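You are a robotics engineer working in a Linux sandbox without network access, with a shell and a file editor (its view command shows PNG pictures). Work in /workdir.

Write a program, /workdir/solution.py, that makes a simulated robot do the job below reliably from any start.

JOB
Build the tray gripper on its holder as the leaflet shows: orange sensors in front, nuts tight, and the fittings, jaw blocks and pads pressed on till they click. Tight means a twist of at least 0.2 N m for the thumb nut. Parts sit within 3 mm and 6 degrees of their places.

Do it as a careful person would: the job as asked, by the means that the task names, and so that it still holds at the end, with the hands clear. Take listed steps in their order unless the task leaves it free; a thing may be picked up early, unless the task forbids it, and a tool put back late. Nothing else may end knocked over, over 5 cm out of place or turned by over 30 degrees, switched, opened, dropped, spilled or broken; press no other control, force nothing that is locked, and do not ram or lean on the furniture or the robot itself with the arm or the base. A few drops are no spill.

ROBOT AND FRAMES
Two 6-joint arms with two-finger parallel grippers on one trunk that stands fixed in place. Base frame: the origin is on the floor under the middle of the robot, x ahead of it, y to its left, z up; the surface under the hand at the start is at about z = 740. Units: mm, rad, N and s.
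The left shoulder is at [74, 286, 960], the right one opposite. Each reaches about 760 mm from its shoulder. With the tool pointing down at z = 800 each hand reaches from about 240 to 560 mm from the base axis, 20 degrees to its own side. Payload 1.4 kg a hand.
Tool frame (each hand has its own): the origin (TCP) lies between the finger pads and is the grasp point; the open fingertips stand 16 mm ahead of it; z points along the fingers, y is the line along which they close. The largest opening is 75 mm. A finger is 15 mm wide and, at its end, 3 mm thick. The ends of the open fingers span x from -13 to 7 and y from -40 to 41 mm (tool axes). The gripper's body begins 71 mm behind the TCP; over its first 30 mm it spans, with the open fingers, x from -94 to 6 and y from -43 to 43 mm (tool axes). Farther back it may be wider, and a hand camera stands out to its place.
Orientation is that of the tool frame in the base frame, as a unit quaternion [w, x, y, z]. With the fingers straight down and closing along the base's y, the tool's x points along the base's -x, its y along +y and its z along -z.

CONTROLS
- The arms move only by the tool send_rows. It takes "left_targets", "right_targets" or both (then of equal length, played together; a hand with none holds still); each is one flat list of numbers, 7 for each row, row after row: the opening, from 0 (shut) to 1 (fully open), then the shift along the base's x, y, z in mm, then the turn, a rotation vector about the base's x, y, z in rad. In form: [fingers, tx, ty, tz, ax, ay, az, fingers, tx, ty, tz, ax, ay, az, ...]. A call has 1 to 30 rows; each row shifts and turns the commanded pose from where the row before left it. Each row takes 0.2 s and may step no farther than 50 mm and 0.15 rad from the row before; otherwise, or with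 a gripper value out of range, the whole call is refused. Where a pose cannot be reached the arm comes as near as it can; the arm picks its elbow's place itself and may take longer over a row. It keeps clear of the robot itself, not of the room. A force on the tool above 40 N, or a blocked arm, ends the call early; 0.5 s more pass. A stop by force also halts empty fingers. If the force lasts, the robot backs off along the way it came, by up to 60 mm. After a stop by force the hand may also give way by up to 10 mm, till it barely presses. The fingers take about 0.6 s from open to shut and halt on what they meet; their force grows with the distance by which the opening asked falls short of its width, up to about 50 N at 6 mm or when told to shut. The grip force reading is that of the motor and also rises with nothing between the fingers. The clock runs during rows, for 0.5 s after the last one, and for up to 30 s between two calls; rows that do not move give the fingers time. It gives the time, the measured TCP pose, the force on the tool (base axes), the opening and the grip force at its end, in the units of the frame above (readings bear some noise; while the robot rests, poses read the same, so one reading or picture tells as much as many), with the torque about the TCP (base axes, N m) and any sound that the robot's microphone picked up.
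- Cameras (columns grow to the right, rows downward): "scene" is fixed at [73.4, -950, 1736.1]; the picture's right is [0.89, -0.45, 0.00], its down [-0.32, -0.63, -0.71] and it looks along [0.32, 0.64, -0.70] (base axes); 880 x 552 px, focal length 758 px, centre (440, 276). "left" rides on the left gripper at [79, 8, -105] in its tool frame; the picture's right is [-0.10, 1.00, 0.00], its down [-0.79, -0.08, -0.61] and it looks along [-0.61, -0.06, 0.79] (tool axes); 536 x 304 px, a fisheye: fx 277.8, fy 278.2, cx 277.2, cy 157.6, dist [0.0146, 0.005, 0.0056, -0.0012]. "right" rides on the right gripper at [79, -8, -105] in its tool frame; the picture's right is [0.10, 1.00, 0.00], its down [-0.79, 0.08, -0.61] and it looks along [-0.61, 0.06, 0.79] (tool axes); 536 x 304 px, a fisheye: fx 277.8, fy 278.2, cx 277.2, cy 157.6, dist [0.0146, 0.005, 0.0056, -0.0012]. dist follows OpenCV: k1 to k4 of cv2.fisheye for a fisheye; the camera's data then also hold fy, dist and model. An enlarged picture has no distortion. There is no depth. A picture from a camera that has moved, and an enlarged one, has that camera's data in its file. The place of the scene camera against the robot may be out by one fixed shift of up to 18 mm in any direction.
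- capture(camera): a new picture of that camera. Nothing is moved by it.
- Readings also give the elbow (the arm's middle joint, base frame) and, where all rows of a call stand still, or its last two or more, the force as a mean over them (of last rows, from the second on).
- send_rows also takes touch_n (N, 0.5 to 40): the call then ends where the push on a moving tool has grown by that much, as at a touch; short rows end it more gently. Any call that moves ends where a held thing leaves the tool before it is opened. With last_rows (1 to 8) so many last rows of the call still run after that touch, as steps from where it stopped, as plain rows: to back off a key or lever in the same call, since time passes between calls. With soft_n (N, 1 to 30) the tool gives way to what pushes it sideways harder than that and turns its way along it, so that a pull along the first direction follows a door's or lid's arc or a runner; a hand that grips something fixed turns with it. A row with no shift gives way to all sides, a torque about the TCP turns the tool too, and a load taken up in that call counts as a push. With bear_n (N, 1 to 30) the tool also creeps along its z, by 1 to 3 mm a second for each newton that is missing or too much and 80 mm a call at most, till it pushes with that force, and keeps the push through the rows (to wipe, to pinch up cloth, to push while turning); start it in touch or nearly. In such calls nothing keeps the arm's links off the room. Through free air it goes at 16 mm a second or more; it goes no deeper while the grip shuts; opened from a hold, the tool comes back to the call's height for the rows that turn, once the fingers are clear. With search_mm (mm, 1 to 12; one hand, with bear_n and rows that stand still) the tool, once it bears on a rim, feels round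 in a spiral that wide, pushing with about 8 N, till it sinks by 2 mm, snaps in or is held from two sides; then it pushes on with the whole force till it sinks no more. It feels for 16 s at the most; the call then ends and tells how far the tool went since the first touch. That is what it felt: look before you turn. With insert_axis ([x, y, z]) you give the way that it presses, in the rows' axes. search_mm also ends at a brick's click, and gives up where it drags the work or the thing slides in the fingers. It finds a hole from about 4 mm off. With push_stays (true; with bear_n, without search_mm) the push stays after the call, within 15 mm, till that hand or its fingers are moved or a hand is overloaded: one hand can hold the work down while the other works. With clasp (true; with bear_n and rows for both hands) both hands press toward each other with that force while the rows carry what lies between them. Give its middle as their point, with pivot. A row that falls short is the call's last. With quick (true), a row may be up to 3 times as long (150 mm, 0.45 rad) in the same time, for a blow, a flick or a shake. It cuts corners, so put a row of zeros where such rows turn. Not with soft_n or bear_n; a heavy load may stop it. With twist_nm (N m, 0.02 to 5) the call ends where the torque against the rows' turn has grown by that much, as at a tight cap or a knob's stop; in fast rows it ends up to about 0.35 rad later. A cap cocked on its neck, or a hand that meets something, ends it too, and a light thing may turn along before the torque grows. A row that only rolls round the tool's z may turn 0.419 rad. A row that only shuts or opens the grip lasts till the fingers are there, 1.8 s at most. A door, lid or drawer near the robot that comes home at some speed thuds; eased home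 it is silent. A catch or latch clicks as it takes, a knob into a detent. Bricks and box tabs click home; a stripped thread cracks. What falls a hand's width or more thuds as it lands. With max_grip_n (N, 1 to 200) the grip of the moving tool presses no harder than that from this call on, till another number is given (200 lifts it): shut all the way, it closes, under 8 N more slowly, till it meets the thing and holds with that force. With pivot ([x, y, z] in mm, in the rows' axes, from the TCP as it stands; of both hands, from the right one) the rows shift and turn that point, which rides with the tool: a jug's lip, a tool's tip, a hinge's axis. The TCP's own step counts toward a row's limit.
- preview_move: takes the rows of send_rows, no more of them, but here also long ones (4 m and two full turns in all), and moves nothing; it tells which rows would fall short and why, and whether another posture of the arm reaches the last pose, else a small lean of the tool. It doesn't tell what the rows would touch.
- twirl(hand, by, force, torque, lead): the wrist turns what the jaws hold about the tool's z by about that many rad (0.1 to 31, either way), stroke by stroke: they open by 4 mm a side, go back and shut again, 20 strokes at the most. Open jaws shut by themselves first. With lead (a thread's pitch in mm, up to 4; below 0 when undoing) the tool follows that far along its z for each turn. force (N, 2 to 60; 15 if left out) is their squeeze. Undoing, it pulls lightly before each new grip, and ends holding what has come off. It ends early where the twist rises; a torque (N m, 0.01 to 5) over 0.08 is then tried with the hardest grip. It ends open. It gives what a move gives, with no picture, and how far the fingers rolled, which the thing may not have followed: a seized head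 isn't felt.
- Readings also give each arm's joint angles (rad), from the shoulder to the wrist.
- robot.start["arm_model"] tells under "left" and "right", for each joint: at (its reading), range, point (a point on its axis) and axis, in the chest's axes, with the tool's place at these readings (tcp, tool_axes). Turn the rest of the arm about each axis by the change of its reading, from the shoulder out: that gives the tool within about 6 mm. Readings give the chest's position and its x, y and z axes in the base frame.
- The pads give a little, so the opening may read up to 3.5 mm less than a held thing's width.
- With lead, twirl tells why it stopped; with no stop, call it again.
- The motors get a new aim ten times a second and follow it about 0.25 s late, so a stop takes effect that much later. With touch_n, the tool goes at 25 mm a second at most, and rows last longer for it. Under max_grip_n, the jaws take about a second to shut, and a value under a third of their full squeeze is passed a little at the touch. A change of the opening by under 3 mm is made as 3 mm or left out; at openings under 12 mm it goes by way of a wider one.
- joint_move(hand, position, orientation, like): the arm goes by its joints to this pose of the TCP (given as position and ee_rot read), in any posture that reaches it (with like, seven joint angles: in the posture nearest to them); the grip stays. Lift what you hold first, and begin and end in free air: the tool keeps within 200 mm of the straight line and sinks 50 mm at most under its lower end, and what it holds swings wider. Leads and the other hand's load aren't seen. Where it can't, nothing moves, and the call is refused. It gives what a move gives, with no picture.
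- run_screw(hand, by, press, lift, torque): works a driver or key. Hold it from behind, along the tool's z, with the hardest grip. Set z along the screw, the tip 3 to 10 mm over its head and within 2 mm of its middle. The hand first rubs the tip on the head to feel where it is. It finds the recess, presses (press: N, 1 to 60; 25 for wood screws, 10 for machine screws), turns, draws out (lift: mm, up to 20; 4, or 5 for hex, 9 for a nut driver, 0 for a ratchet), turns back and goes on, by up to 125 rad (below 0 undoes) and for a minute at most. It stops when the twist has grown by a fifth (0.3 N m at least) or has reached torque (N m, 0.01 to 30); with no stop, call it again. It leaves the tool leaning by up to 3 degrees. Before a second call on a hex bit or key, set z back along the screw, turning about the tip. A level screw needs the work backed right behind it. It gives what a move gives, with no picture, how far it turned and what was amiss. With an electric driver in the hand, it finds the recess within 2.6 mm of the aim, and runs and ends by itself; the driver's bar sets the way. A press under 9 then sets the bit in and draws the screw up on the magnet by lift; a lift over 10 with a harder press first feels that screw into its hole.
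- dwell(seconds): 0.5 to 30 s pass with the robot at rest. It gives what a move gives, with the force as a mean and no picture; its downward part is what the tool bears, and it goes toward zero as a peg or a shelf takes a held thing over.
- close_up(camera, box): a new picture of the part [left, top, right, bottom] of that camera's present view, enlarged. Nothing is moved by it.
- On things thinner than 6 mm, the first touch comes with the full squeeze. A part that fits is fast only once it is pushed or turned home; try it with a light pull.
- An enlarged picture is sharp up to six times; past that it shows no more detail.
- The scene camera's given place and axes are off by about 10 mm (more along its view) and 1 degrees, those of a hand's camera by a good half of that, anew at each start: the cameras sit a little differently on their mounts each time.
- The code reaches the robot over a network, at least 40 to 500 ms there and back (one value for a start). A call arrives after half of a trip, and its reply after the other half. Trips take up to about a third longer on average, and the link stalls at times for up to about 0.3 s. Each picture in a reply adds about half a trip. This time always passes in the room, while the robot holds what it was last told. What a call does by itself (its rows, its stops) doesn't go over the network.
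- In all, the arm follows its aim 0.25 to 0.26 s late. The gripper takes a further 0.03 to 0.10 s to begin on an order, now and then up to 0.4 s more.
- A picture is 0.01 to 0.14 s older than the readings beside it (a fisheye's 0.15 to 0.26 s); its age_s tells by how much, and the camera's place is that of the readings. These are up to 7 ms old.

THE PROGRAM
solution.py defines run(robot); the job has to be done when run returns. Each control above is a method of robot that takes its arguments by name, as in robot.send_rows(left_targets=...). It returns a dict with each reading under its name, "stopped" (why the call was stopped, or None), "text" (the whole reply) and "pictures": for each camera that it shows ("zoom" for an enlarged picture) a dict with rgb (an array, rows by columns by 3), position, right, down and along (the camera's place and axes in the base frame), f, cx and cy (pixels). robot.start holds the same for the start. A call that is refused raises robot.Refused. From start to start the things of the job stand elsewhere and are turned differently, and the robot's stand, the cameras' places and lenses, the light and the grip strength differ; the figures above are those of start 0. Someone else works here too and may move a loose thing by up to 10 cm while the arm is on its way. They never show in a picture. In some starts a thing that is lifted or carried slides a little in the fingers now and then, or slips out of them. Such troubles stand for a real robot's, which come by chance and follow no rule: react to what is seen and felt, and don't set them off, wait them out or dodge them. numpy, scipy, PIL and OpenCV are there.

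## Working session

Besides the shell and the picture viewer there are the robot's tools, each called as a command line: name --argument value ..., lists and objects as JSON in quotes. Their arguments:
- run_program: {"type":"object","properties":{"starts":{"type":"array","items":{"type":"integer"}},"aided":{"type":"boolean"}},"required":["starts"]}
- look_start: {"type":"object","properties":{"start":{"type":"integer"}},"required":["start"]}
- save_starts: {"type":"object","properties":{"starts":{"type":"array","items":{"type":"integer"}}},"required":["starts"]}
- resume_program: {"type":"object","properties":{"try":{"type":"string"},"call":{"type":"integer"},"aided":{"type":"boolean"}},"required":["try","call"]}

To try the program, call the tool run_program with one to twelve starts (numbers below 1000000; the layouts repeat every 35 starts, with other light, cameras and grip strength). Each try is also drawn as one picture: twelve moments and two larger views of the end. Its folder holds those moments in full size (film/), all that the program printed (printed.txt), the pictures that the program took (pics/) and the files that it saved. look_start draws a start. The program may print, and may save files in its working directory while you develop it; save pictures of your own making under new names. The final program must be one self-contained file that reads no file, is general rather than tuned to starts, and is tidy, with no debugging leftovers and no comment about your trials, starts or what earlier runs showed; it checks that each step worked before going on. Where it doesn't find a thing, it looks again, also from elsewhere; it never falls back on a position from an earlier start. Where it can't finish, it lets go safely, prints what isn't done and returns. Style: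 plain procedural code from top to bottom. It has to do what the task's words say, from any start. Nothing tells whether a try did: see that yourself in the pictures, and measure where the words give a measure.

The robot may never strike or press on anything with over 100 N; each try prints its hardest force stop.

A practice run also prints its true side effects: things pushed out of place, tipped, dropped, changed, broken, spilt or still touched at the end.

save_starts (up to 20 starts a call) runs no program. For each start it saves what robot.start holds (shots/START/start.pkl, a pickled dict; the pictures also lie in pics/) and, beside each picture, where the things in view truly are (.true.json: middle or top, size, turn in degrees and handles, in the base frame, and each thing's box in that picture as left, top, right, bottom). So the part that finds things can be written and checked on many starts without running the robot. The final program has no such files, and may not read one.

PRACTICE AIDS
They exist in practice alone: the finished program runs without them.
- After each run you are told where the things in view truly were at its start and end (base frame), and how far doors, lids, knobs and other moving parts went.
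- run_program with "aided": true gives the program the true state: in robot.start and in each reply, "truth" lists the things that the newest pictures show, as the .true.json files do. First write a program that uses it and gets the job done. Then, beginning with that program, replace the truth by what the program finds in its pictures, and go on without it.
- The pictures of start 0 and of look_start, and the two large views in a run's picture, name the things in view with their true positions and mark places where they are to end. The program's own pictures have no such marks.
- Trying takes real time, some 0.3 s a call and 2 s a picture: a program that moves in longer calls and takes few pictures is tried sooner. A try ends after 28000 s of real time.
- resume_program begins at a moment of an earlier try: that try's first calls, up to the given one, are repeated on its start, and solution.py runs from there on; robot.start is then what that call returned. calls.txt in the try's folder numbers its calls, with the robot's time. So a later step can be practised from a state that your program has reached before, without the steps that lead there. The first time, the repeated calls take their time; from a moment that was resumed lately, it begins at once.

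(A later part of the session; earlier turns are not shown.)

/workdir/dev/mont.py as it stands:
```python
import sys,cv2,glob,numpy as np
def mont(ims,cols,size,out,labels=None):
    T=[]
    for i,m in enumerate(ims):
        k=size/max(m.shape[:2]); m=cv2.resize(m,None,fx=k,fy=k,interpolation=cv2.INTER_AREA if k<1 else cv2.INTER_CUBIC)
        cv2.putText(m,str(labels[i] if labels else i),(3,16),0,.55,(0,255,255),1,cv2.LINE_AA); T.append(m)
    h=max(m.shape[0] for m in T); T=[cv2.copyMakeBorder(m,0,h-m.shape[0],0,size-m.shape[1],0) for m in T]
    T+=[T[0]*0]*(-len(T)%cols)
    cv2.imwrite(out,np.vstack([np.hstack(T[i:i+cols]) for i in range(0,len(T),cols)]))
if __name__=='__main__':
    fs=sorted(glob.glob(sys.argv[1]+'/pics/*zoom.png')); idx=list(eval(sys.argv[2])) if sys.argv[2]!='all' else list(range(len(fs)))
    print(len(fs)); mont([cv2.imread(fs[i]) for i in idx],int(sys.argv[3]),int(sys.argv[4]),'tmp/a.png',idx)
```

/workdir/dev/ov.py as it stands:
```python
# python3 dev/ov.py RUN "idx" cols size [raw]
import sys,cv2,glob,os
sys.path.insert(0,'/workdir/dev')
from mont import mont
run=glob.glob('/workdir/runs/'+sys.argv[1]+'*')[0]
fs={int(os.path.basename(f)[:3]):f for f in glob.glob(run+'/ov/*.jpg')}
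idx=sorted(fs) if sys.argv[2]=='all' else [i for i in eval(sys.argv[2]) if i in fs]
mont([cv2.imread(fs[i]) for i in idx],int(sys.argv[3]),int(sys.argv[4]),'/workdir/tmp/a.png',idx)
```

```bash
cd /workdir; cat src/90_run.py; cat dev/hook.py
```

```text
# ---------------------------------------------------------------------------------- the job

def begin(robot):
    """Sets up the estimate from the first readings and pictures."""
    world.clear()
    world.update(robot=robot, x=np.zeros(0), P=np.zeros((0, 0)), random=np.random.default_rng(0), pictures=0, clicks=0, thuds=0,
                 grips={}, lenience=0., green=np.zeros(len(TABLE_GRID)),
                 unseen=np.where((np.abs(TABLE_GRID[:, 1]) < 520) & (TABLE_GRID[:, 0] < 740), 1, .1))
    world.update({hand: new_arm(hand) for hand in HANDS})
    note(robot.start)
    for hand in HANDS:
        arm, data = world[hand], robot.start["pictures"][hand]
        arm.update(camera=new_thing("camera"), lens=lens_of(data))
        put(arm["camera"], arm, inverse(arm["read"]) @ camera_frame(data), spread(np.zeros(3), (4, 4, 8), .65))
    world["things"] = [new_thing(kind) for kind in FIXTURES + tuple(step[0] for step in STEPS)]
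    world["steps"] = [{"kind": kind, "place": place, "under": under, "part": None} for kind, place, under in STEPS]
    for hand in HANDS:
        pic = read_picture(world[hand], robot.start["pictures"][hand])
        observe_fingers(pic)
        take_bearings(pic)
        recognise(pic, FIXTURES)
        note_table(pic)


def take_a_leg(step, thing, leg):
    """Takes a part to its seat, or a leg of its way there. Tells whether that went as planned."""
    if not take(thing, leg):
        return False
    if not leg["final"]:
        return set_down(leg["arm"], leg["target"])
    if install(leg["arm"], step) and make_fast(thing, step):
        step["part"], thing["done"] = thing, True
        if step["kind"] == "pad":
            straighten(thing, step)
    return thing["done"]


def fit_part(step):
    """Brings a part to its seat, and tries again in other ways after a mishap. Tells whether it sits there."""
    kind, grips = step["kind"], grips_of(step["kind"])
    shunned, mishaps, world["lenience"] = np.zeros((2, len(grips["frames"]))), 0, 0.
    for _ in range(24):
        seek([kind], 40)
        choice = next_leg(step, shunned)
        loose = [t for t in candidates(kind) if t["on"] is None]
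        if choice is None and not loose:
            return False
        if choice is None or mishaps >= 3 and choice[0]["on"] is None:
            mishaps = 0
            if not nudge(choice[0] if choice else loose[0]):
                forget(choice[0] if choice else loose[0])
            continue
        thing, leg = choice
        worked = take_a_leg(step, thing, leg)
        if step["part"] or leg["arm"]["holds"] and not put_away(leg["arm"]):
            break
        if not worked:
            mishaps += leg["slack"] > 0
            world["lenience"] = min(world["lenience"] + .015, .1)
            shunned[HANDS.index(leg["arm"]["name"])] += 1.5 * (grips["frames"][:, :3, 2] @ leg["grip"][:3, 2] > .97)
    return step["part"] is not None


def make_way():
    """Moves the loose parts that the growing assembly would hem in."""
    for thing in loose_things():
        for _ in range(3):
            leg = way_aside(thing) if thing["known"] else None
            if leg is None or take(thing, leg) and set_down(leg["arm"], leg["target"]):
                break
            empty_hands()
            seek([thing["kind"]], 20)


def clicks_missing():
    return world["clicks"] < sum(step["kind"] in CLICKING for step in world["steps"] if step["part"])


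def review():
    """Looks whether the parts that sit loosely are still home. The step of one that is not has to be done again.
    If a part was heard to pop off, presses on the pads, and through them on the jaws."""
    for step in world["steps"]:
        thing, arm = step["part"], world["left" if step["place"][1, 3] > 0 else "right"]
        if thing and thing["known"] and step["kind"] == "pad" and clicks_missing():
            step["clicks"] = world["clicks"]
            press_on_top(thing, step, PRESSES[1:])
            straighten(thing, step)
        if thing and step["kind"] in ("buffer", "sensor", "pin"):
            if not arm["parked"]:
                travel(arm, None)
            if not (look_at_seat(arm, thing, step, 3) and make_fast(thing, step)):
                forget(thing)
                step["part"], thing["done"] = None, False


def build():
    """Goes through the leaflet's steps for as long as they succeed. Reviews the work after a thud, and at the end."""
    survey()
    for _ in range(len(STEPS) + 6 if len(things("holder", *KIT)) > len(KIT) else 0):
        step, thuds = next((s for s in world["steps"] if s["part"] is None), None), world["thuds"]
        if step is None:
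            return
        below = [s for s in world["steps"] if s["kind"] == step["under"]]
        under = min(below, key=lambda s: length(s["place"][:3, 3] - step["place"][:3, 3]), default=None)
        step["on"] = under["part"] if under else things("holder")[0]
        step["seat"] = inverse(under["place"]) @ step["place"] if under else step["place"]
        if step["kind"] == "head":
            make_way()
        if not fit_part(step):
            return
        if world["thuds"] > thuds or all(s["part"] for s in world["steps"]):
            review()


def empty_hands():
    for hand in HANDS:
        if world[hand]["holds"]:
            put_away(world[hand])


def finish():
    """Puts down whatever is still held, takes the hands clear and says what is not done."""
    empty_hands()
    for arm in (world[hand] for hand in HANDS):
        if not arm["parked"] and not travel(arm, None):
            back_off(arm)
    undone = [step["kind"] for step in world["steps"] if step["part"] is None]
    print("Not in place: " + ", ".join(undone) if undone else "The tray gripper is built.")


def run(robot):
    begin(robot)
    for _ in range(3):
        try:
            empty_hands()
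            build()
            break
        except (robot.Refused, ValueError, RuntimeError) as trouble:
            print("Interrupted:", trouble)
    finish()


# ---- dev hook
import os,pickle,time,json,traceback,sys
NAMES={'adapter plate':'adapter','gripper head':'head','dowel pin':'dowel','finger plate':'plate','lock pin':'pin','tray sensor':'sensor','rubber buffer':'buffer','thumb nut':'nut','air fitting':'fitting','jaw block':'jaw','finger pad':'pad'}
np.set_printoptions(precision=2,suppress=True,linewidth=200)
D=dict(calls=0,t0=time.time(),pic=None,key=None,truth={},clock=0,depth=0,n=0)
_log=open('log.txt','w',buffering=1)
def L(*a): print(f"{time.time()-D['t0']:6.1f} c{D['calls']}"+' '*(1+D['depth']),*a,file=_log)
def _key(r): return 'k%.1f_%d_%d'%(r['clock'],sum(r['left_position'])*10,sum(r['right_position'])*10)
def _nearest(r):
    import glob
    fs=sorted(glob.glob('/workdir/snaps/k*.pkl'),key=os.path.getmtime)[::-1];best=None
    for f in fs:
        c,a,b=map(float,os.path.basename(f)[1:-4].split('_'))
        if abs(a-sum(r['left_position'])*10)<60 and abs(b-sum(r['right_position'])*10)<60:
            w=pickle.load(open(f,'rb'));d=sum(length(w[h]['read'][:3,3]-r[h+'_position']) for h in HANDS)+abs(c-r['clock'])/100
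            if best is None or d<best[0]: best=(d,f,w)
    L('RESUME',best[:2]);return best[2]
def overlay(pic,rgb):
    im=cv2.convertScaleAbs(np.asarray(rgb)[...,::-1].copy(),alpha=1.25)
    for t in things()+[pic['arm']]:
        body=pic['hand'] if t['kind']=='hand' else SHAPES[t['kind']]
        C=relation(t,pic['arm']['camera'])[0]
        if not inside(pic,project(pic,apply(C,body['edges'][::3,:3]))).any(): continue
        p,d,_=in_view(pic,body,C,bodies(but=[t]))
        col=(0,0,255) if t.get('seen')==pic['no'] else (0,255,255)
        for a in project(pic,apply(C,p)): cv2.circle(im,tuple(int(v) for v in a*16),14,col,-1,cv2.LINE_AA,4)
    return im
def flush():
    if D['pic'] is not None:
        pic,rgb,n=D['pic'];D['pic']=None;os.makedirs('ov',exist_ok=True)
        cv2.imwrite('ov/%03d.jpg'%n,overlay(pic,rgb),[1,88])
def desc(T): return f"{T[:3,3].round(1)} yaw{np.arctan2(T[1,0],T[0,0])/DEG:.1f} tilt{np.arccos(np.clip(T[2,2],-1,1))/DEG:.1f}"
class Rob:
    def __init__(s,r): s.r=r;s.start=r.start;s.Refused=r.Refused
    def __getattr__(s,name):
        def f(**k):
            flush();r=D['via'](s.r,name,k) if 'via' in D else getattr(s.r,name)(**k);D['calls']+=1
            if 'pictures' in r and r['pictures']: D['shown']=r.get('truth')
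            for t in r.get('truth') or []: D['truth'].setdefault(NAMES.get(t['name'],t['name']),{})[tuple(t.get('centre',()))]=t
            D['last']=r
            if 'clock' in r:
                D['key']=_key(r);D['keycall']=D['calls'];D['clock']=r['clock']
                h=k.get('hand') or ('left' if 'left_targets' in k else 'right');rows=np.reshape(k.get(h+'_targets',np.zeros(7)),(-1,7))
                opt={a:(np.round(b,2).tolist() if isinstance(b,list) else b) for a,b in k.items() if 'targets' not in a}
                known=('left','right','clock','chest','stopped','text','pictures','truth')
                extra={a:b for a,b in r.items() if not a.startswith(known)}
                L(name[:5],h[0],f"n{len(rows)} o{rows[0,0]*75:.0f}",rows[:,1:4].sum(0).round(1),opt or '','->',f"t{r['clock']:.1f}",r[h+'_position'],'F',r[h+'_force'],'T',r[h+'_torque'],'gap',r[h+'_finger_gap'],r[h+'_gripper_force'],(r['stopped'] or '').replace('; the commanded pose is now the measured one',' [reset]').replace("the force on the tool changed by as much as was asked; the commanded pose now lies on the row's line, as far along as the tool got",'TOUCH').replace('stopped in ','').replace(' (right hand)','').replace(' (left hand)',''),extra or '')
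                tx=[l for l in r['text'].split('\n') if l.strip() and not l.startswith(('left','right','clock','chest','stopped'))]
                tx+=[l for l in r['text'].split('\n') if 'since the first' in l and l not in tx]
                if tx: L('   TEXT',' | '.join(tx)[:700])
            elif 'heard' in r['text']: L('   TEXT',r['text'][:300])
            return r
        return f
_rp=read_picture
def read_picture(arm,data):
    flush();pic=_rp(arm,data);D['n']+=1;D['pic']=(pic,data['rgb'],D['n']);pic['no']=world['pictures'];L('PIC',D['n'],arm['name'][0],'fish' if 'dist' in pic else 'zoom f%.0f'%pic['f'][0])
    if os.path.exists('/workdir/dev/KEEP'):
        os.makedirs('st',exist_ok=True);pickle.dump((_state(),arm['name'],{**{k:v for k,v in data.items() if k!='rgb'},'truth':D.get('shown')},cv2.imencode('.png',np.asarray(data['rgb']))[1]),open('st/%03d.pkl'%D['n'],'wb'))
    return pic
_tf=try_fit
def try_fit(pic,thing,*extra):
    f=_tf(pic,thing,*extra)
    if f:
        C=relation(thing,pic['arm']['camera'])[0];m=SHAPES[thing['kind']]['middle'];d=pose(pic['arm']['camera'])[:3,:3]@(apply(f['C'],m)-apply(C,m))
        L('   fit',thing['kind'],('wide' if extra[0][thing['at']].any() else 'wobble') if extra else '',f"n{f['count']} e{f['edges']:.2f} c{f['colours']:.2f} s{f['surprise']:.1f} r{f['reach']:.0f}",d.round(1),f"{length(turn_vector(C[:3,:3].T@f['C'][:3,:3]))/DEG:.1f}deg")
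    return f
def _state():
    w={k:v for k,v in world.items() if k not in('robot','grips')};w['P']=w['P'].copy();return w
def _short(a):
    if isinstance(a,dict): return a.get('name') or a.get('kind') or ('leg' if 'grip' in a else 'pic')
    if isinstance(a,np.ndarray): return desc(a) if a.shape==(4,4) else a.round(2) if a.size<7 else 'arr'
    return round(a,2) if isinstance(a,float) else a if isinstance(a,(int,str,bool,type(None),np.bool_)) else type(a).__name__
def trace(name,snap=False,after=None):
    g=globals()
    if name not in g: return
    f=g[name]
    def w(*a,**k):
        if snap and D['key']:
            os.makedirs('/workdir/snaps',exist_ok=True);pickle.dump(_state(),open(f"/workdir/snaps/{D['key']}.pkl",'wb'));L('SNAP call',D['keycall'])
        L('>',name,*[_short(x) for x in a]);D['depth']+=1
        try: r=f(*a,**k)
        finally: D['depth']-=1
        L('<',name,_short(r),after(r,*a) if after else '');return r
    g[name]=w
trace('settle',after=lambda r,p,t,f:f"{desc(pose(t))} mid {middle(t).round(1)} n{f['count']} e{f['edges']:.2f} c{f['colours']:.2f} sc{f['scale']:.2f}")
for _n in('survey','travel','take','set_down','install','tighten','twist_home','put_away','slide_in','find_mouth','bring','press_on_top','check_load','go_and_see','make_fast','nudge','straighten','aim','review','make_way'): trace(_n)
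trace('find_fallen',after=lambda r,p,t,s:f"{desc(pose(t))} mid {middle(t).round(1)} on {t['on'] and t['on']['kind']}" if r else '')
trace('push_in',after=lambda r,arm,step,f:desc(inverse(seat_of(step))@pose(arm['holds'])) if arm['holds'] else '')
trace('lean_in',after=lambda r,arm,step,*f:desc(inverse(seat_of(step))@pose(arm['holds'])) if arm['holds'] else '')
trace('find_on_seat',after=lambda r,arm,t,step,*a:desc(inverse(seat_of(step))@pose(t)))
trace('forget')
trace('look_at_seat',after=lambda r,arm,t,step,*d:desc(inverse(seat_of(step))@pose(t)))
trace('fit_part',True)
def tdesc(T): return f"t{np.degrees(np.arccos(np.clip(-T[2,2],-1,1)))*(1 if T[2,0]<=0.01 else -1):.0f}s{np.degrees(np.arcsin(np.clip(abs(T[2,1]),0,1))):.0f}"
def _leg(t,r): return f"{middle(t).round()} cost{r['cost']:.1f} {r['arm']['name']} w{r['width']} sl{r['slack']} sk{r['skew'][0]/DEG:.0f},{r['skew'][1]/DEG:.0f} {tdesc(pose(t)@r['spin']@r['grip'])}>{tdesc(r['target']@r['grip'])} "+('final' if r['final'] else desc(r['target']))
trace('next_leg',after=lambda r,*a:_leg(*r) if r else '')
trace('way_aside',after=lambda r,t:_leg(t,r) if r else '')
def report():
    for t in things():
        tr=D['truth'].get(t['kind']);m=middle(t)
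        if tr:
            c=min(tr,key=lambda c:length(m-c));L('TRUTH',t['kind'],desc(pose(t)),'err',(m-c).round(1),'true',c,tr[c].get('yaw'),tr[c].get('tilt'))
        else: L('EST',t['kind'],desc(pose(t)))
    L('missing',missing());print('missing',missing())
def main(): build();finish()
def run(robot):
    rob=Rob(robot)
    try:
        if robot.start.get('clock',0)>0:
            world.clear();world.update(_nearest(robot.start),robot=rob,grips={});note(robot.start);D['key']=_key(robot.start);D['keycall']=0
        else: begin(rob)
        main()
    except Exception: L(traceback.format_exc());print(traceback.format_exc()[-900:])
    flush();report();print('real %.0f s, clock %.0f, calls %d, pics %d'%(time.time()-D['t0'],D['clock'],D['calls'],D['n']))
```

```bash
cd /workdir; awk '{c=substr($2,2)+0; if(c<=50)print}' runs/026_start8/log.txt | grep -v -E " fit |travel|take_bear" | cut -c1-200 | head -120
```

```text
   0.1 c0  PIC 1 l fish
   2.0 c0  PIC 2 r fish
   2.4 c0  > settle pic holder pic
   2.4 c0  < settle None [426.2 -45.6 740. ] yaw1.3 tilt0.0 mid [426.2 -45.6 787.4] n283 e0.83 c0.85 sc1.45
   2.7 c0  > settle pic rack pic
   2.7 c0  < settle None [ 329.1 -328.7  740. ] yaw1.6 tilt0.0 mid [ 329.1 -328.7  749. ] n387 e0.87 c0.80 sc1.21
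   2.9 c0  > settle pic block pic
   2.9 c0  < settle None [ 441.2 -396.   740. ] yaw-178.4 tilt0.0 mid [ 441.2 -396.   757. ] n161 e0.91 c0.75 sc1.47
   3.1 c0  > settle pic leaflet pic
   3.1 c0  < settle None [ 596.9 -229.4  740. ] yaw-16.1 tilt0.0 mid [ 721.8 -265.4  871. ] n45 e0.89 c0.89 sc1.76
   3.4 c0  > settle pic stand pic
   3.5 c0  < settle None [ 496.  -259.9  740. ] yaw1.7 tilt0.0 mid [ 496.  -259.9  752. ] n299 e0.69 c1.00 sc1.31
   3.6 c0  > survey
   8.2 c1     send_ l n14 o75 [ 19.4 352.4  13.9]  -> t5.4 [289.6, 398.1, 1011.7] F [-0.6, -0.4, 1.0] T [0.03, 0.01, -0.02] gap 75.0 0.3  
  10.6 c2    send_ r n5 o75 [-54.5  57.7  -9.9]  -> t7.1 [270.3, -165.7, 988.9] F [1.3, 0.7, 0.6] T [0.02, 0.05, -0.01] gap 75.0 0.0  
  12.6 c3   PIC 3 r fish
  15.0 c4   PIC 4 r zoom f1423
  17.2 c5   PIC 5 r zoom f1194
  17.4 c5   > settle pic jaw pic
  17.5 c5   < settle None [516.8 146.4 752. ] yaw-123.9 tilt90.0 mid [503.5 155.3 752. ] n96 e0.98 c1.00 sc0.44
  17.7 c5   > settle pic nut pic
  17.7 c5   < settle None [403.2  69.8 740. ] yaw64.0 tilt0.0 mid [403.2  69.8 747.5] n101 e0.87 c1.00 sc0.38
  20.0 c6   PIC 6 r zoom f1496
  20.3 c6   > settle pic buffer pic
  20.3 c6   < settle None [ 363.4 -151.4  740. ] yaw-113.2 tilt0.0 mid [ 363.4 -151.4  756.5] n69 e0.97 c1.00 sc0.24
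  22.6 c7   PIC 7 r zoom f808
  25.4 c8   PIC 8 r zoom f1475
  25.6 c8   > settle pic dowel pic
  25.6 c8   < settle None [ 361.8 -224.1  740. ] yaw-140.1 tilt0.0 mid [ 361.8 -224.1  755.3] n63 e0.90 c1.00 sc0.25
  28.6 c9    send_ r n9 o75 [   0.3 -257.2   -0.5]  -> t15.0 [269.1, -426.7, 989.2] F [1.2, 0.2, -0.4] T [0.0, -0.01, -0.02] gap 75.0 0.0  
  30.3 c10   PIC 9 r fish
  33.1 c11   PIC 10 r zoom f1583
  33.5 c11   > settle pic pad pic
  33.5 c11   < settle None [ 531.2 -349.4  740. ] yaw-148.9 tilt0.1 mid [ 531.2 -349.4  749.3] n90 e0.84 c1.00 sc0.30
  33.7 c11   > settle pic buffer pic
  33.7 c11   < settle None [ 420.9 -315.2  740. ] yaw-130.9 tilt0.0 mid [ 420.9 -315.2  756.5] n49 e0.94 c1.00 sc0.25
  36.4 c12   PIC 11 r zoom f1609
  38.4 c13    send_ r n6 o75 [130.9   2.3 -15.8]  -> t19.8 [399.7, -422.5, 970.7] F [-0.3, 0.4, -0.2] T [-0.02, 0.0, -0.05] gap 75.0 0.1  
  39.9 c14   PIC 12 r fish
  42.3 c15   PIC 13 r zoom f1547
  45.0 c16    send_ r n9 o75 [  1.  253.1   3.5]  -> t24.0 [401.2, -171.0, 976.1] F [-1.1, 0.4, 0.1] T [0.04, -0.02, 0.03] gap 75.0 0.0  
  47.4 c17   PIC 14 r fish
  50.0 c18   PIC 15 r zoom f946
  50.3 c18   > settle pic dowel pic
  50.3 c18   < settle None [475.9  67.8 740. ] yaw11.8 tilt0.0 mid [475.9  67.8 755.3] n56 e0.84 c1.00 sc0.44
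  52.9 c19    send_ r n6 o75 [ 99.8   1.5 -19.8]  -> t27.8 [497.9, -167.0, 956.6] F [-1.0, -1.2, 0.0] T [0.03, -0.04, -0.01] gap 75.0 0.0  
  55.1 c20   PIC 16 r fish
  57.5 c21   PIC 17 r zoom f655
  60.4 c22    send_ r n9 o75 [   2.8 -257.7   -1.2]  -> t31.6 [503.8, -425.9, 954.8] F [0.2, -0.3, -0.4] T [0.0, -0.02, -0.02] gap 75.0 0.1  
  62.6 c23   PIC 18 r fish
  64.8 c24   PIC 19 r zoom f1112
  67.7 c25     send_ r n9 o75 [-210.7   24.2   57.4]  -> t35.4 [294.7, -400.7, 1011.3] F [0.3, -0.4, 0.4] T [-0.01, 0.0, 0.04] gap 75.0 0.1  
  70.4 c26    send_ l n12 o75 [ -19.  -227.7  -20.9]  -> t38.6 [272.8, 169.7, 991.1] F [0.1, 0.4, -0.1] T [-0.02, -0.01, 0.01] gap 75.0 0.1  
  72.7 c27   PIC 20 l fish
  75.4 c28   PIC 21 l zoom f759
  78.1 c29   PIC 22 l zoom f1413
  80.3 c30   PIC 23 l zoom f1553
  82.6 c31   PIC 24 l zoom f1070
  83.0 c31   > settle pic nut pic
  83.1 c31   < settle None [351.4 -63.7 740. ] yaw113.6 tilt0.0 mid [351.4 -63.7 747.5] n98 e0.84 c1.00 sc0.42
  85.7 c32    send_ l n9 o75 [ -1.9 246.7  -5. ]  -> t45.2 [270.6, 414.9, 983.6] F [-0.8, -0.8, -0.5] T [0.01, -0.01, -0.03] gap 75.0 0.1  
  87.8 c33   PIC 25 l fish
  90.4 c34   PIC 26 l zoom f593
  90.7 c34   > settle pic head pic
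  90.7 c34   < settle None [263.  170.  740.1] yaw178.4 tilt0.1 mid [263.  169.9 760.1] n313 e0.77 c1.00 sc0.71
  92.9 c35   PIC 27 l zoom f1579
  94.9 c36    send_ l n6 o75 [129.5   3.5 -14.1]  -> t49.6 [399.4, 419.2, 970.3] F [-0.3, -0.9, -1.0] T [-0.03, -0.01, 0.01] gap 75.0 0.1  
  96.4 c37   PIC 28 l fish
  98.6 c38   PIC 29 l zoom f1129
  98.7 c38   > settle pic adapter pic
  98.7 c38   < settle None [453.7 300.6 740. ] yaw11.2 tilt0.1 mid [453.7 300.6 745. ] n149 e0.89 c0.79 sc0.33
 101.1 c39   PIC 30 l zoom f1545
 101.4 c39   > settle pic jaw pic
 101.4 c39   < settle None [600.6 311.5 752. ] yaw-179.9 tilt89.9 mid [600.6 327.5 752. ] n176 e0.81 c0.78 sc0.29
 104.6 c40    send_ l n9 o75 [  -1.3 -247.1   -1.2]  -> t54.6 [397.3, 171.6, 972.0] F [-0.3, 0.3, -0.3] T [0.0, 0.02, 0.0] gap 75.0 0.0  
 106.4 c41   PIC 31 l fish
 110.0 c42    send_ l n6 o75 [103.    0.6 -24.2]  -> t57.5 [496.9, 173.3, 947.9] F [0.5, 0.1, 0.2] T [-0.02, 0.0, -0.01] gap 75.0 0.2  
 112.5 c43   PIC 32 l fish
 115.7 c44    send_ l n9 o75 [  3.4 246.7  -0.4]  -> t60.8 [502.0, 418.8, 946.6] F [0.1, -0.1, -0.1] T [-0.02, 0.01, -0.01] gap 75.0 0.0  
 117.2 c45   PIC 33 l fish
 117.6 c45   > go_and_see arr list
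 121.7 c46     send_ l n11 o75 [ -26.3 -298.7  -76.2]  -> t64.9 [474.6, 121.1, 870.5] F [-1.3, -0.9, 0.5] T [-0.01, 0.02, 0.0] gap 75.0 0.1  
 121.7 c46   < go_and_see left 
 124.3 c47   PIC 34 l fish
 127.0 c48   PIC 35 l zoom f1307
 129.4 c49   PIC 36 l zoom f1568
 148.6 c50   PIC 37 l zoom f1095
 148.6 c50   > find_fallen pic pad list
 155.8 c50   < find_fallen True [716.4  62.3 755.7] yaw-109.2 tilt118.3 mid [708.6  64.9 751.3] on None
 155.8 c50  < survey None 
 155.8 c50  SNAP call 46
 155.8 c50  > fit_part dowel
 155.9 c50   > next_leg dowel arr
 156.4 c50   < next_leg tuple [ 362. -228.  755.] cost2.6 right w8.0 sl0 sk0,0 t9s0>t9s0 final
 156.4 c50   > take dowel leg
 [459.67 -25.19 780.03]] left
 [459.67 -25.19 780.03]] right True
 [459.78 -24.96 780.06]] left
 [459.78 -24.96 780.06]] right True
 [445.02 -38.46 835.56]] left
 [445.02 -38.46 835.56]] right False
 [444.27 -38.01 835.58]] left
 [444.27 -38.01 835.58]] right False
 [443.89 -38.93 835.59]] left
 [443.89 -38.93 835.59]] right False
 [443.96 -38.85 835.59]] left
 [443.96 -38.85 835.59]] right False
 [443.96 -38.89 835.59]] left
 [443.96 -38.89 835.59]] right False
 [ 443.97  -81.02  835.6 ]] right
 [ 443.97  -81.02  835.6 ]] left True
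 [ 443.88  -80.94  835.61]] right
 [ 443.88  -80.94  835.61]] left True
 [443.84   3.3  835.63]] left
 [443.84   3.3  835.63]] right True
 [443.85   3.41 835.62]] left
 [443.85   3.41 835.62]] right True
 [437.46 -23.8  822.23]] right
 [437.46 -23.8  822.23]] left True
 [437.48 -23.8  822.25]] right
```

```bash
cd /workdir; grep -h "settle pic leaflet" -A1 runs/02[3-6]_*/log.txt | grep "< settle" | cut -c1-140; for d in runs/02[3-6]_*; do echo $d $(grep "settle pic holder" -A1 $d/log.txt | grep "< settle" | head -1| cut -c26-60) / $(grep "settle pic leaflet" -A1 $d/log.txt | grep "< settle" | head -1| cut -c8-130); done; python3 dev/ov.py 026_start8 "[2,14,16,18,19,31]" 2 640
```

```text
  24.2 c8   < settle None [683.2  21.6 740. ] yaw3.3 tilt0.0 mid [813.   29.1 871. ] n77 e0.90 c0.91 sc2.52
  63.2 c19   < settle None [747.8 -21.  740. ] yaw2.8 tilt0.0 mid [877.6 -14.7 871. ] n92 e0.99 c0.98 sc1.74
  53.6 c18   < settle None [ 721.4 -140.1  740. ] yaw-15.8 tilt0.0 mid [ 846.5 -175.6  871. ] n51 e0.88 c0.98 sc1.84
  10.0 c3   < settle None [665.6  13.9 740. ] yaw-10.2 tilt0.0 mid [793.5  -9.2 871. ] n42 e0.88 c1.00 sc2.04
  31.7 c12   < settle None [761.   -3.8 740. ] yaw-4.3 tilt0.0 mid [890.6 -13.6 871. ] n71 e0.99 c0.92 sc2.06
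  44.1 c16   < settle None [739.3 166.5 740. ] yaw7.2 tilt0.0 mid [868.2 182.9 871. ] n92 e0.98 c0.92 sc2.03
  48.4 c20   < settle None [ 685.3 -134.3  740. ] yaw2.7 tilt0.0 mid [ 815.2 -128.1  871. ] n92 e1.00 c0.98 sc1.47
  42.3 c17   < settle None [745.  -90.1 740. ] yaw-14.9 tilt0.0 mid [ 870.6 -123.6  871. ] n85 e1.00 c0.97 sc1.63
   8.3 c3   < settle None [670.4   9.8 740. ] yaw-10.5 tilt0.0 mid [798.3 -14.  871. ] n43 e0.86 c1.00 sc2.05
  35.6 c15   < settle None [766.1  16.4 740. ] yaw-2.2 tilt0.0 mid [896.   11.5 871. ] n84 e1.00 c0.96 sc1.83
   1.9 c0  < settle None [643.8  -7.6 740. ] yaw-4.0 tilt0.0 mid [773.5 -16.7 871. ] n46 e1.00 c1.00 sc1.98
  34.7 c15   < settle None [743.2 175.3 740. ] yaw8.6 tilt0.0 mid [871.7 194.8 871. ] n80 e0.95 c0.89 sc2.12
  37.7 c12   < settle None [683.2  18.9 740. ] yaw3.2 tilt0.0 mid [813.   26.2 871. ] n77 e1.00 c0.96 sc1.92
  52.6 c17   < settle None [744.1 -89.5 740. ] yaw-14.8 tilt0.0 mid [ 869.8 -122.8  871. ] n86 e1.00 c0.98 sc1.63
  42.6 c15   < settle None [768.4  19.1 740. ] yaw-1.6 tilt0.0 mid [898.4  15.4 871. ] n86 e1.00 c0.98 sc1.81
  51.0 c16   < settle None [ 706.3 -127.6  740. ] yaw4.9 tilt0.0 mid [ 835.9 -116.5  871. ] n92 e1.00 c0.97 sc1.53
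  43.6 c15   < settle None [674.6 228.8 740. ] yaw-4.8 tilt0.0 mid [804.2 218.  871. ] n68 e1.00 c0.98 sc1.85
  11.1 c3   < settle None [648.7 -38.3 740. ] yaw-5.1 tilt0.0 mid [778.2 -49.9 871. ] n46 e1.00 c0.82 sc2.07
  47.5 c15   < settle None [655.2  69.1 740. ] yaw4.5 tilt0.0 mid [784.8  79.3 871. ] n83 e1.00 c1.00 sc1.88
  55.3 c18   < settle None [662.1 -13.2 740. ] yaw7.1 tilt0.0 mid [791.2   2.8 871. ] n83 e1.00 c0.98 sc1.80
  42.1 c14   < settle None [656.6 111.5 740. ] yaw1.0 tilt0.0 mid [786.6 113.6 871. ] n83 e1.00 c0.98 sc2.05
  42.4 c15   < settle None [651.7 -70.7 740. ] yaw4.0 tilt0.0 mid [781.3 -61.7 871. ] n57 e1.00 c1.00 sc1.80
  57.3 c19   < settle None [741.7  98.4 740. ] yaw-5.7 tilt0.0 mid [871.1  85.6 871. ] n92 e1.00 c0.98 sc1.86
   3.1 c0  < settle None [ 596.9 -229.4  740. ] yaw-16.1 tilt0.0 mid [ 721.8 -265.4  871. ] n45 e0.89 c0.89 sc1.76
runs/023_start1 [477. 98. 740.] yaw0.2 tilt0.0 mid / c8 < settle None [683.2 21.6 740. ] yaw3.3 tilt0.0 mid [813. 29.1 871. ] n77 e0.90 c0.91 sc2.52
runs/023_start11 [481.8 61.2 740. ] yaw2.1 tilt0.0 / c19 < settle None [747.8 -21. 740. ] yaw2.8 tilt0.0 mid [877.6 -14.7 871. ] n92 e0.99 c0.98 sc1.74
runs/023_start14 [533.6 -49. 740. ] yaw0.5 tilt0.0 / c18 < settle None [ 721.4 -140.1 740. ] yaw-15.8 tilt0.0 mid [ 846.5 -175.6 871. ] n51 e0.88 c0.98 sc1.84
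runs/023_start16 [473. 41. 740.] yaw-0.4 tilt0.0 mi / c3 < settle None [665.6 13.9 740. ] yaw-10.2 tilt0.0 mid [793.5 -9.2 871. ] n42 e0.88 c1.00 sc2.04
runs/023_start19 [543.3 156. 740. ] yaw1.4 tilt0.0 / c12 < settle None [761. -3.8 740. ] yaw-4.3 tilt0.0 mid [890.6 -13.6 871. ] n71 e0.99 c0.92 sc2.06
runs/023_start5 [535.4 106.3 740. ] yaw1.8 tilt0.0 / c16 < settle None [739.3 166.5 740. ] yaw7.2 tilt0.0 mid [868.2 182.9 871. ] n92 e0.98 c0.92 sc2.03
runs/024_start0 [424. -55.8 740. ] yaw-1.7 tilt0.0 / c20 < settle None [ 685.3 -134.3 740. ] yaw2.7 tilt0.0 mid [ 815.2 -128.1 871. ] n92 e1.00 c0.98 sc1.47
runs/024_start14 [529. -51.4 740. ] yaw0.5 tilt0.0 / c17 < settle None [745. -90.1 740. ] yaw-14.9 tilt0.0 mid [ 870.6 -123.6 871. ] n85 e1.00 c0.97 sc1.63
runs/024_start16 [481.6 49.6 740. ] yaw0.4 tilt0.0 / c3 < settle None [670.4 9.8 740. ] yaw-10.5 tilt0.0 mid [798.3 -14. 871. ] n43 e0.86 c1.00 sc2.05
runs/024_start19 [529.7 155.4 740. ] yaw1.5 tilt0.0 / c15 < settle None [766.1 16.4 740. ] yaw-2.2 tilt0.0 mid [896. 11.5 871. ] n84 e1.00 c0.96 sc1.83
runs/024_start4 [433.6 -52.8 740. ] yaw-0.0 tilt0.0 / c0 < settle None [643.8 -7.6 740. ] yaw-4.0 tilt0.0 mid [773.5 -16.7 871. ] n46 e1.00 c1.00 sc1.98
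runs/024_start5 [531.4 108.2 740. ] yaw2.2 tilt0.0 / c15 < settle None [743.2 175.3 740. ] yaw8.6 tilt0.0 mid [871.7 194.8 871. ] n80 e0.95 c0.89 sc2.12
runs/025_start1 [479.5 98.5 740. ] yaw0.3 tilt0.0 / c12 < settle None [683.2 18.9 740. ] yaw3.2 tilt0.0 mid [813. 26.2 871. ] n77 e1.00 c0.96 sc1.92
runs/025_start14 [529. -51.4 740. ] yaw0.5 tilt0.0 / c17 < settle None [744.1 -89.5 740. ] yaw-14.8 tilt0.0 mid [ 869.8 -122.8 871. ] n86 e1.00 c0.98 sc1.63
runs/025_start19 [529.7 155.4 740. ] yaw1.5 tilt0.0 / c15 < settle None [768.4 19.1 740. ] yaw-1.6 tilt0.0 mid [898.4 15.4 871. ] n86 e1.00 c0.98 sc1.81
runs/025_start2 [485.2 3. 740. ] yaw2.1 tilt0.0 / c16 < settle None [ 706.3 -127.6 740. ] yaw4.9 tilt0.0 mid [ 835.9 -116.5 871. ] n92 e1.00 c0.97 sc1.53
runs/025_start6 [478.9 95.1 740. ] yaw-1.5 tilt0.0 / c15 < settle None [674.6 228.8 740. ] yaw-4.8 tilt0.0 mid [804.2 218. 871. ] n68 e1.00 c0.98 sc1.85
runs/025_start7 [432.2 6.4 740. ] yaw1.4 tilt0.0 / c3 < settle None [648.7 -38.3 740. ] yaw-5.1 tilt0.0 mid [778.2 -49.9 871. ] n46 e1.00 c0.82 sc2.07
runs/026_start10 [432.2 2.1 740. ] yaw1.4 tilt0.0 / c15 < settle None [655.2 69.1 740. ] yaw4.5 tilt0.0 mid [784.8 79.3 871. ] n83 e1.00 c1.00 sc1.88
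runs/026_start12 [431.2 2.8 740. ] yaw1.7 tilt0.0 / c18 < settle None [662.1 -13.2 740. ] yaw7.1 tilt0.0 mid [791.2 2.8 871. ] n83 e1.00 c0.98 sc1.80
runs/026_start13 [434.8 -23.4 740. ] yaw-3.3 tilt0.0 / c14 < settle None [656.6 111.5 740. ] yaw1.0 tilt0.0 mid [786.6 113.6 871. ] n83 e1.00 c0.98 sc2.05
runs/026_start15 [430.2 -3.9 740. ] yaw-1.7 tilt0.0 / c15 < settle None [651.7 -70.7 740. ] yaw4.0 tilt0.0 mid [781.3 -61.7 871. ] n57 e1.00 c1.00 sc1.80
runs/026_start17 [478.4 46.6 740. ] yaw-0.2 tilt0.0 / c19 < settle None [741.7 98.4 740. ] yaw-5.7 tilt0.0 mid [871.1 85.6 871. ] n92 e1.00 c0.98 sc1.86
runs/026_start8 [426.2 -45.6 740. ] yaw1.3 tilt0.0 / c0 < settle None [ 596.9 -229.4 740. ] yaw-16.1 tilt0.0 mid [ 721.8 -265.4 871. ] n45 e0.89 c0.89 sc1.76
```

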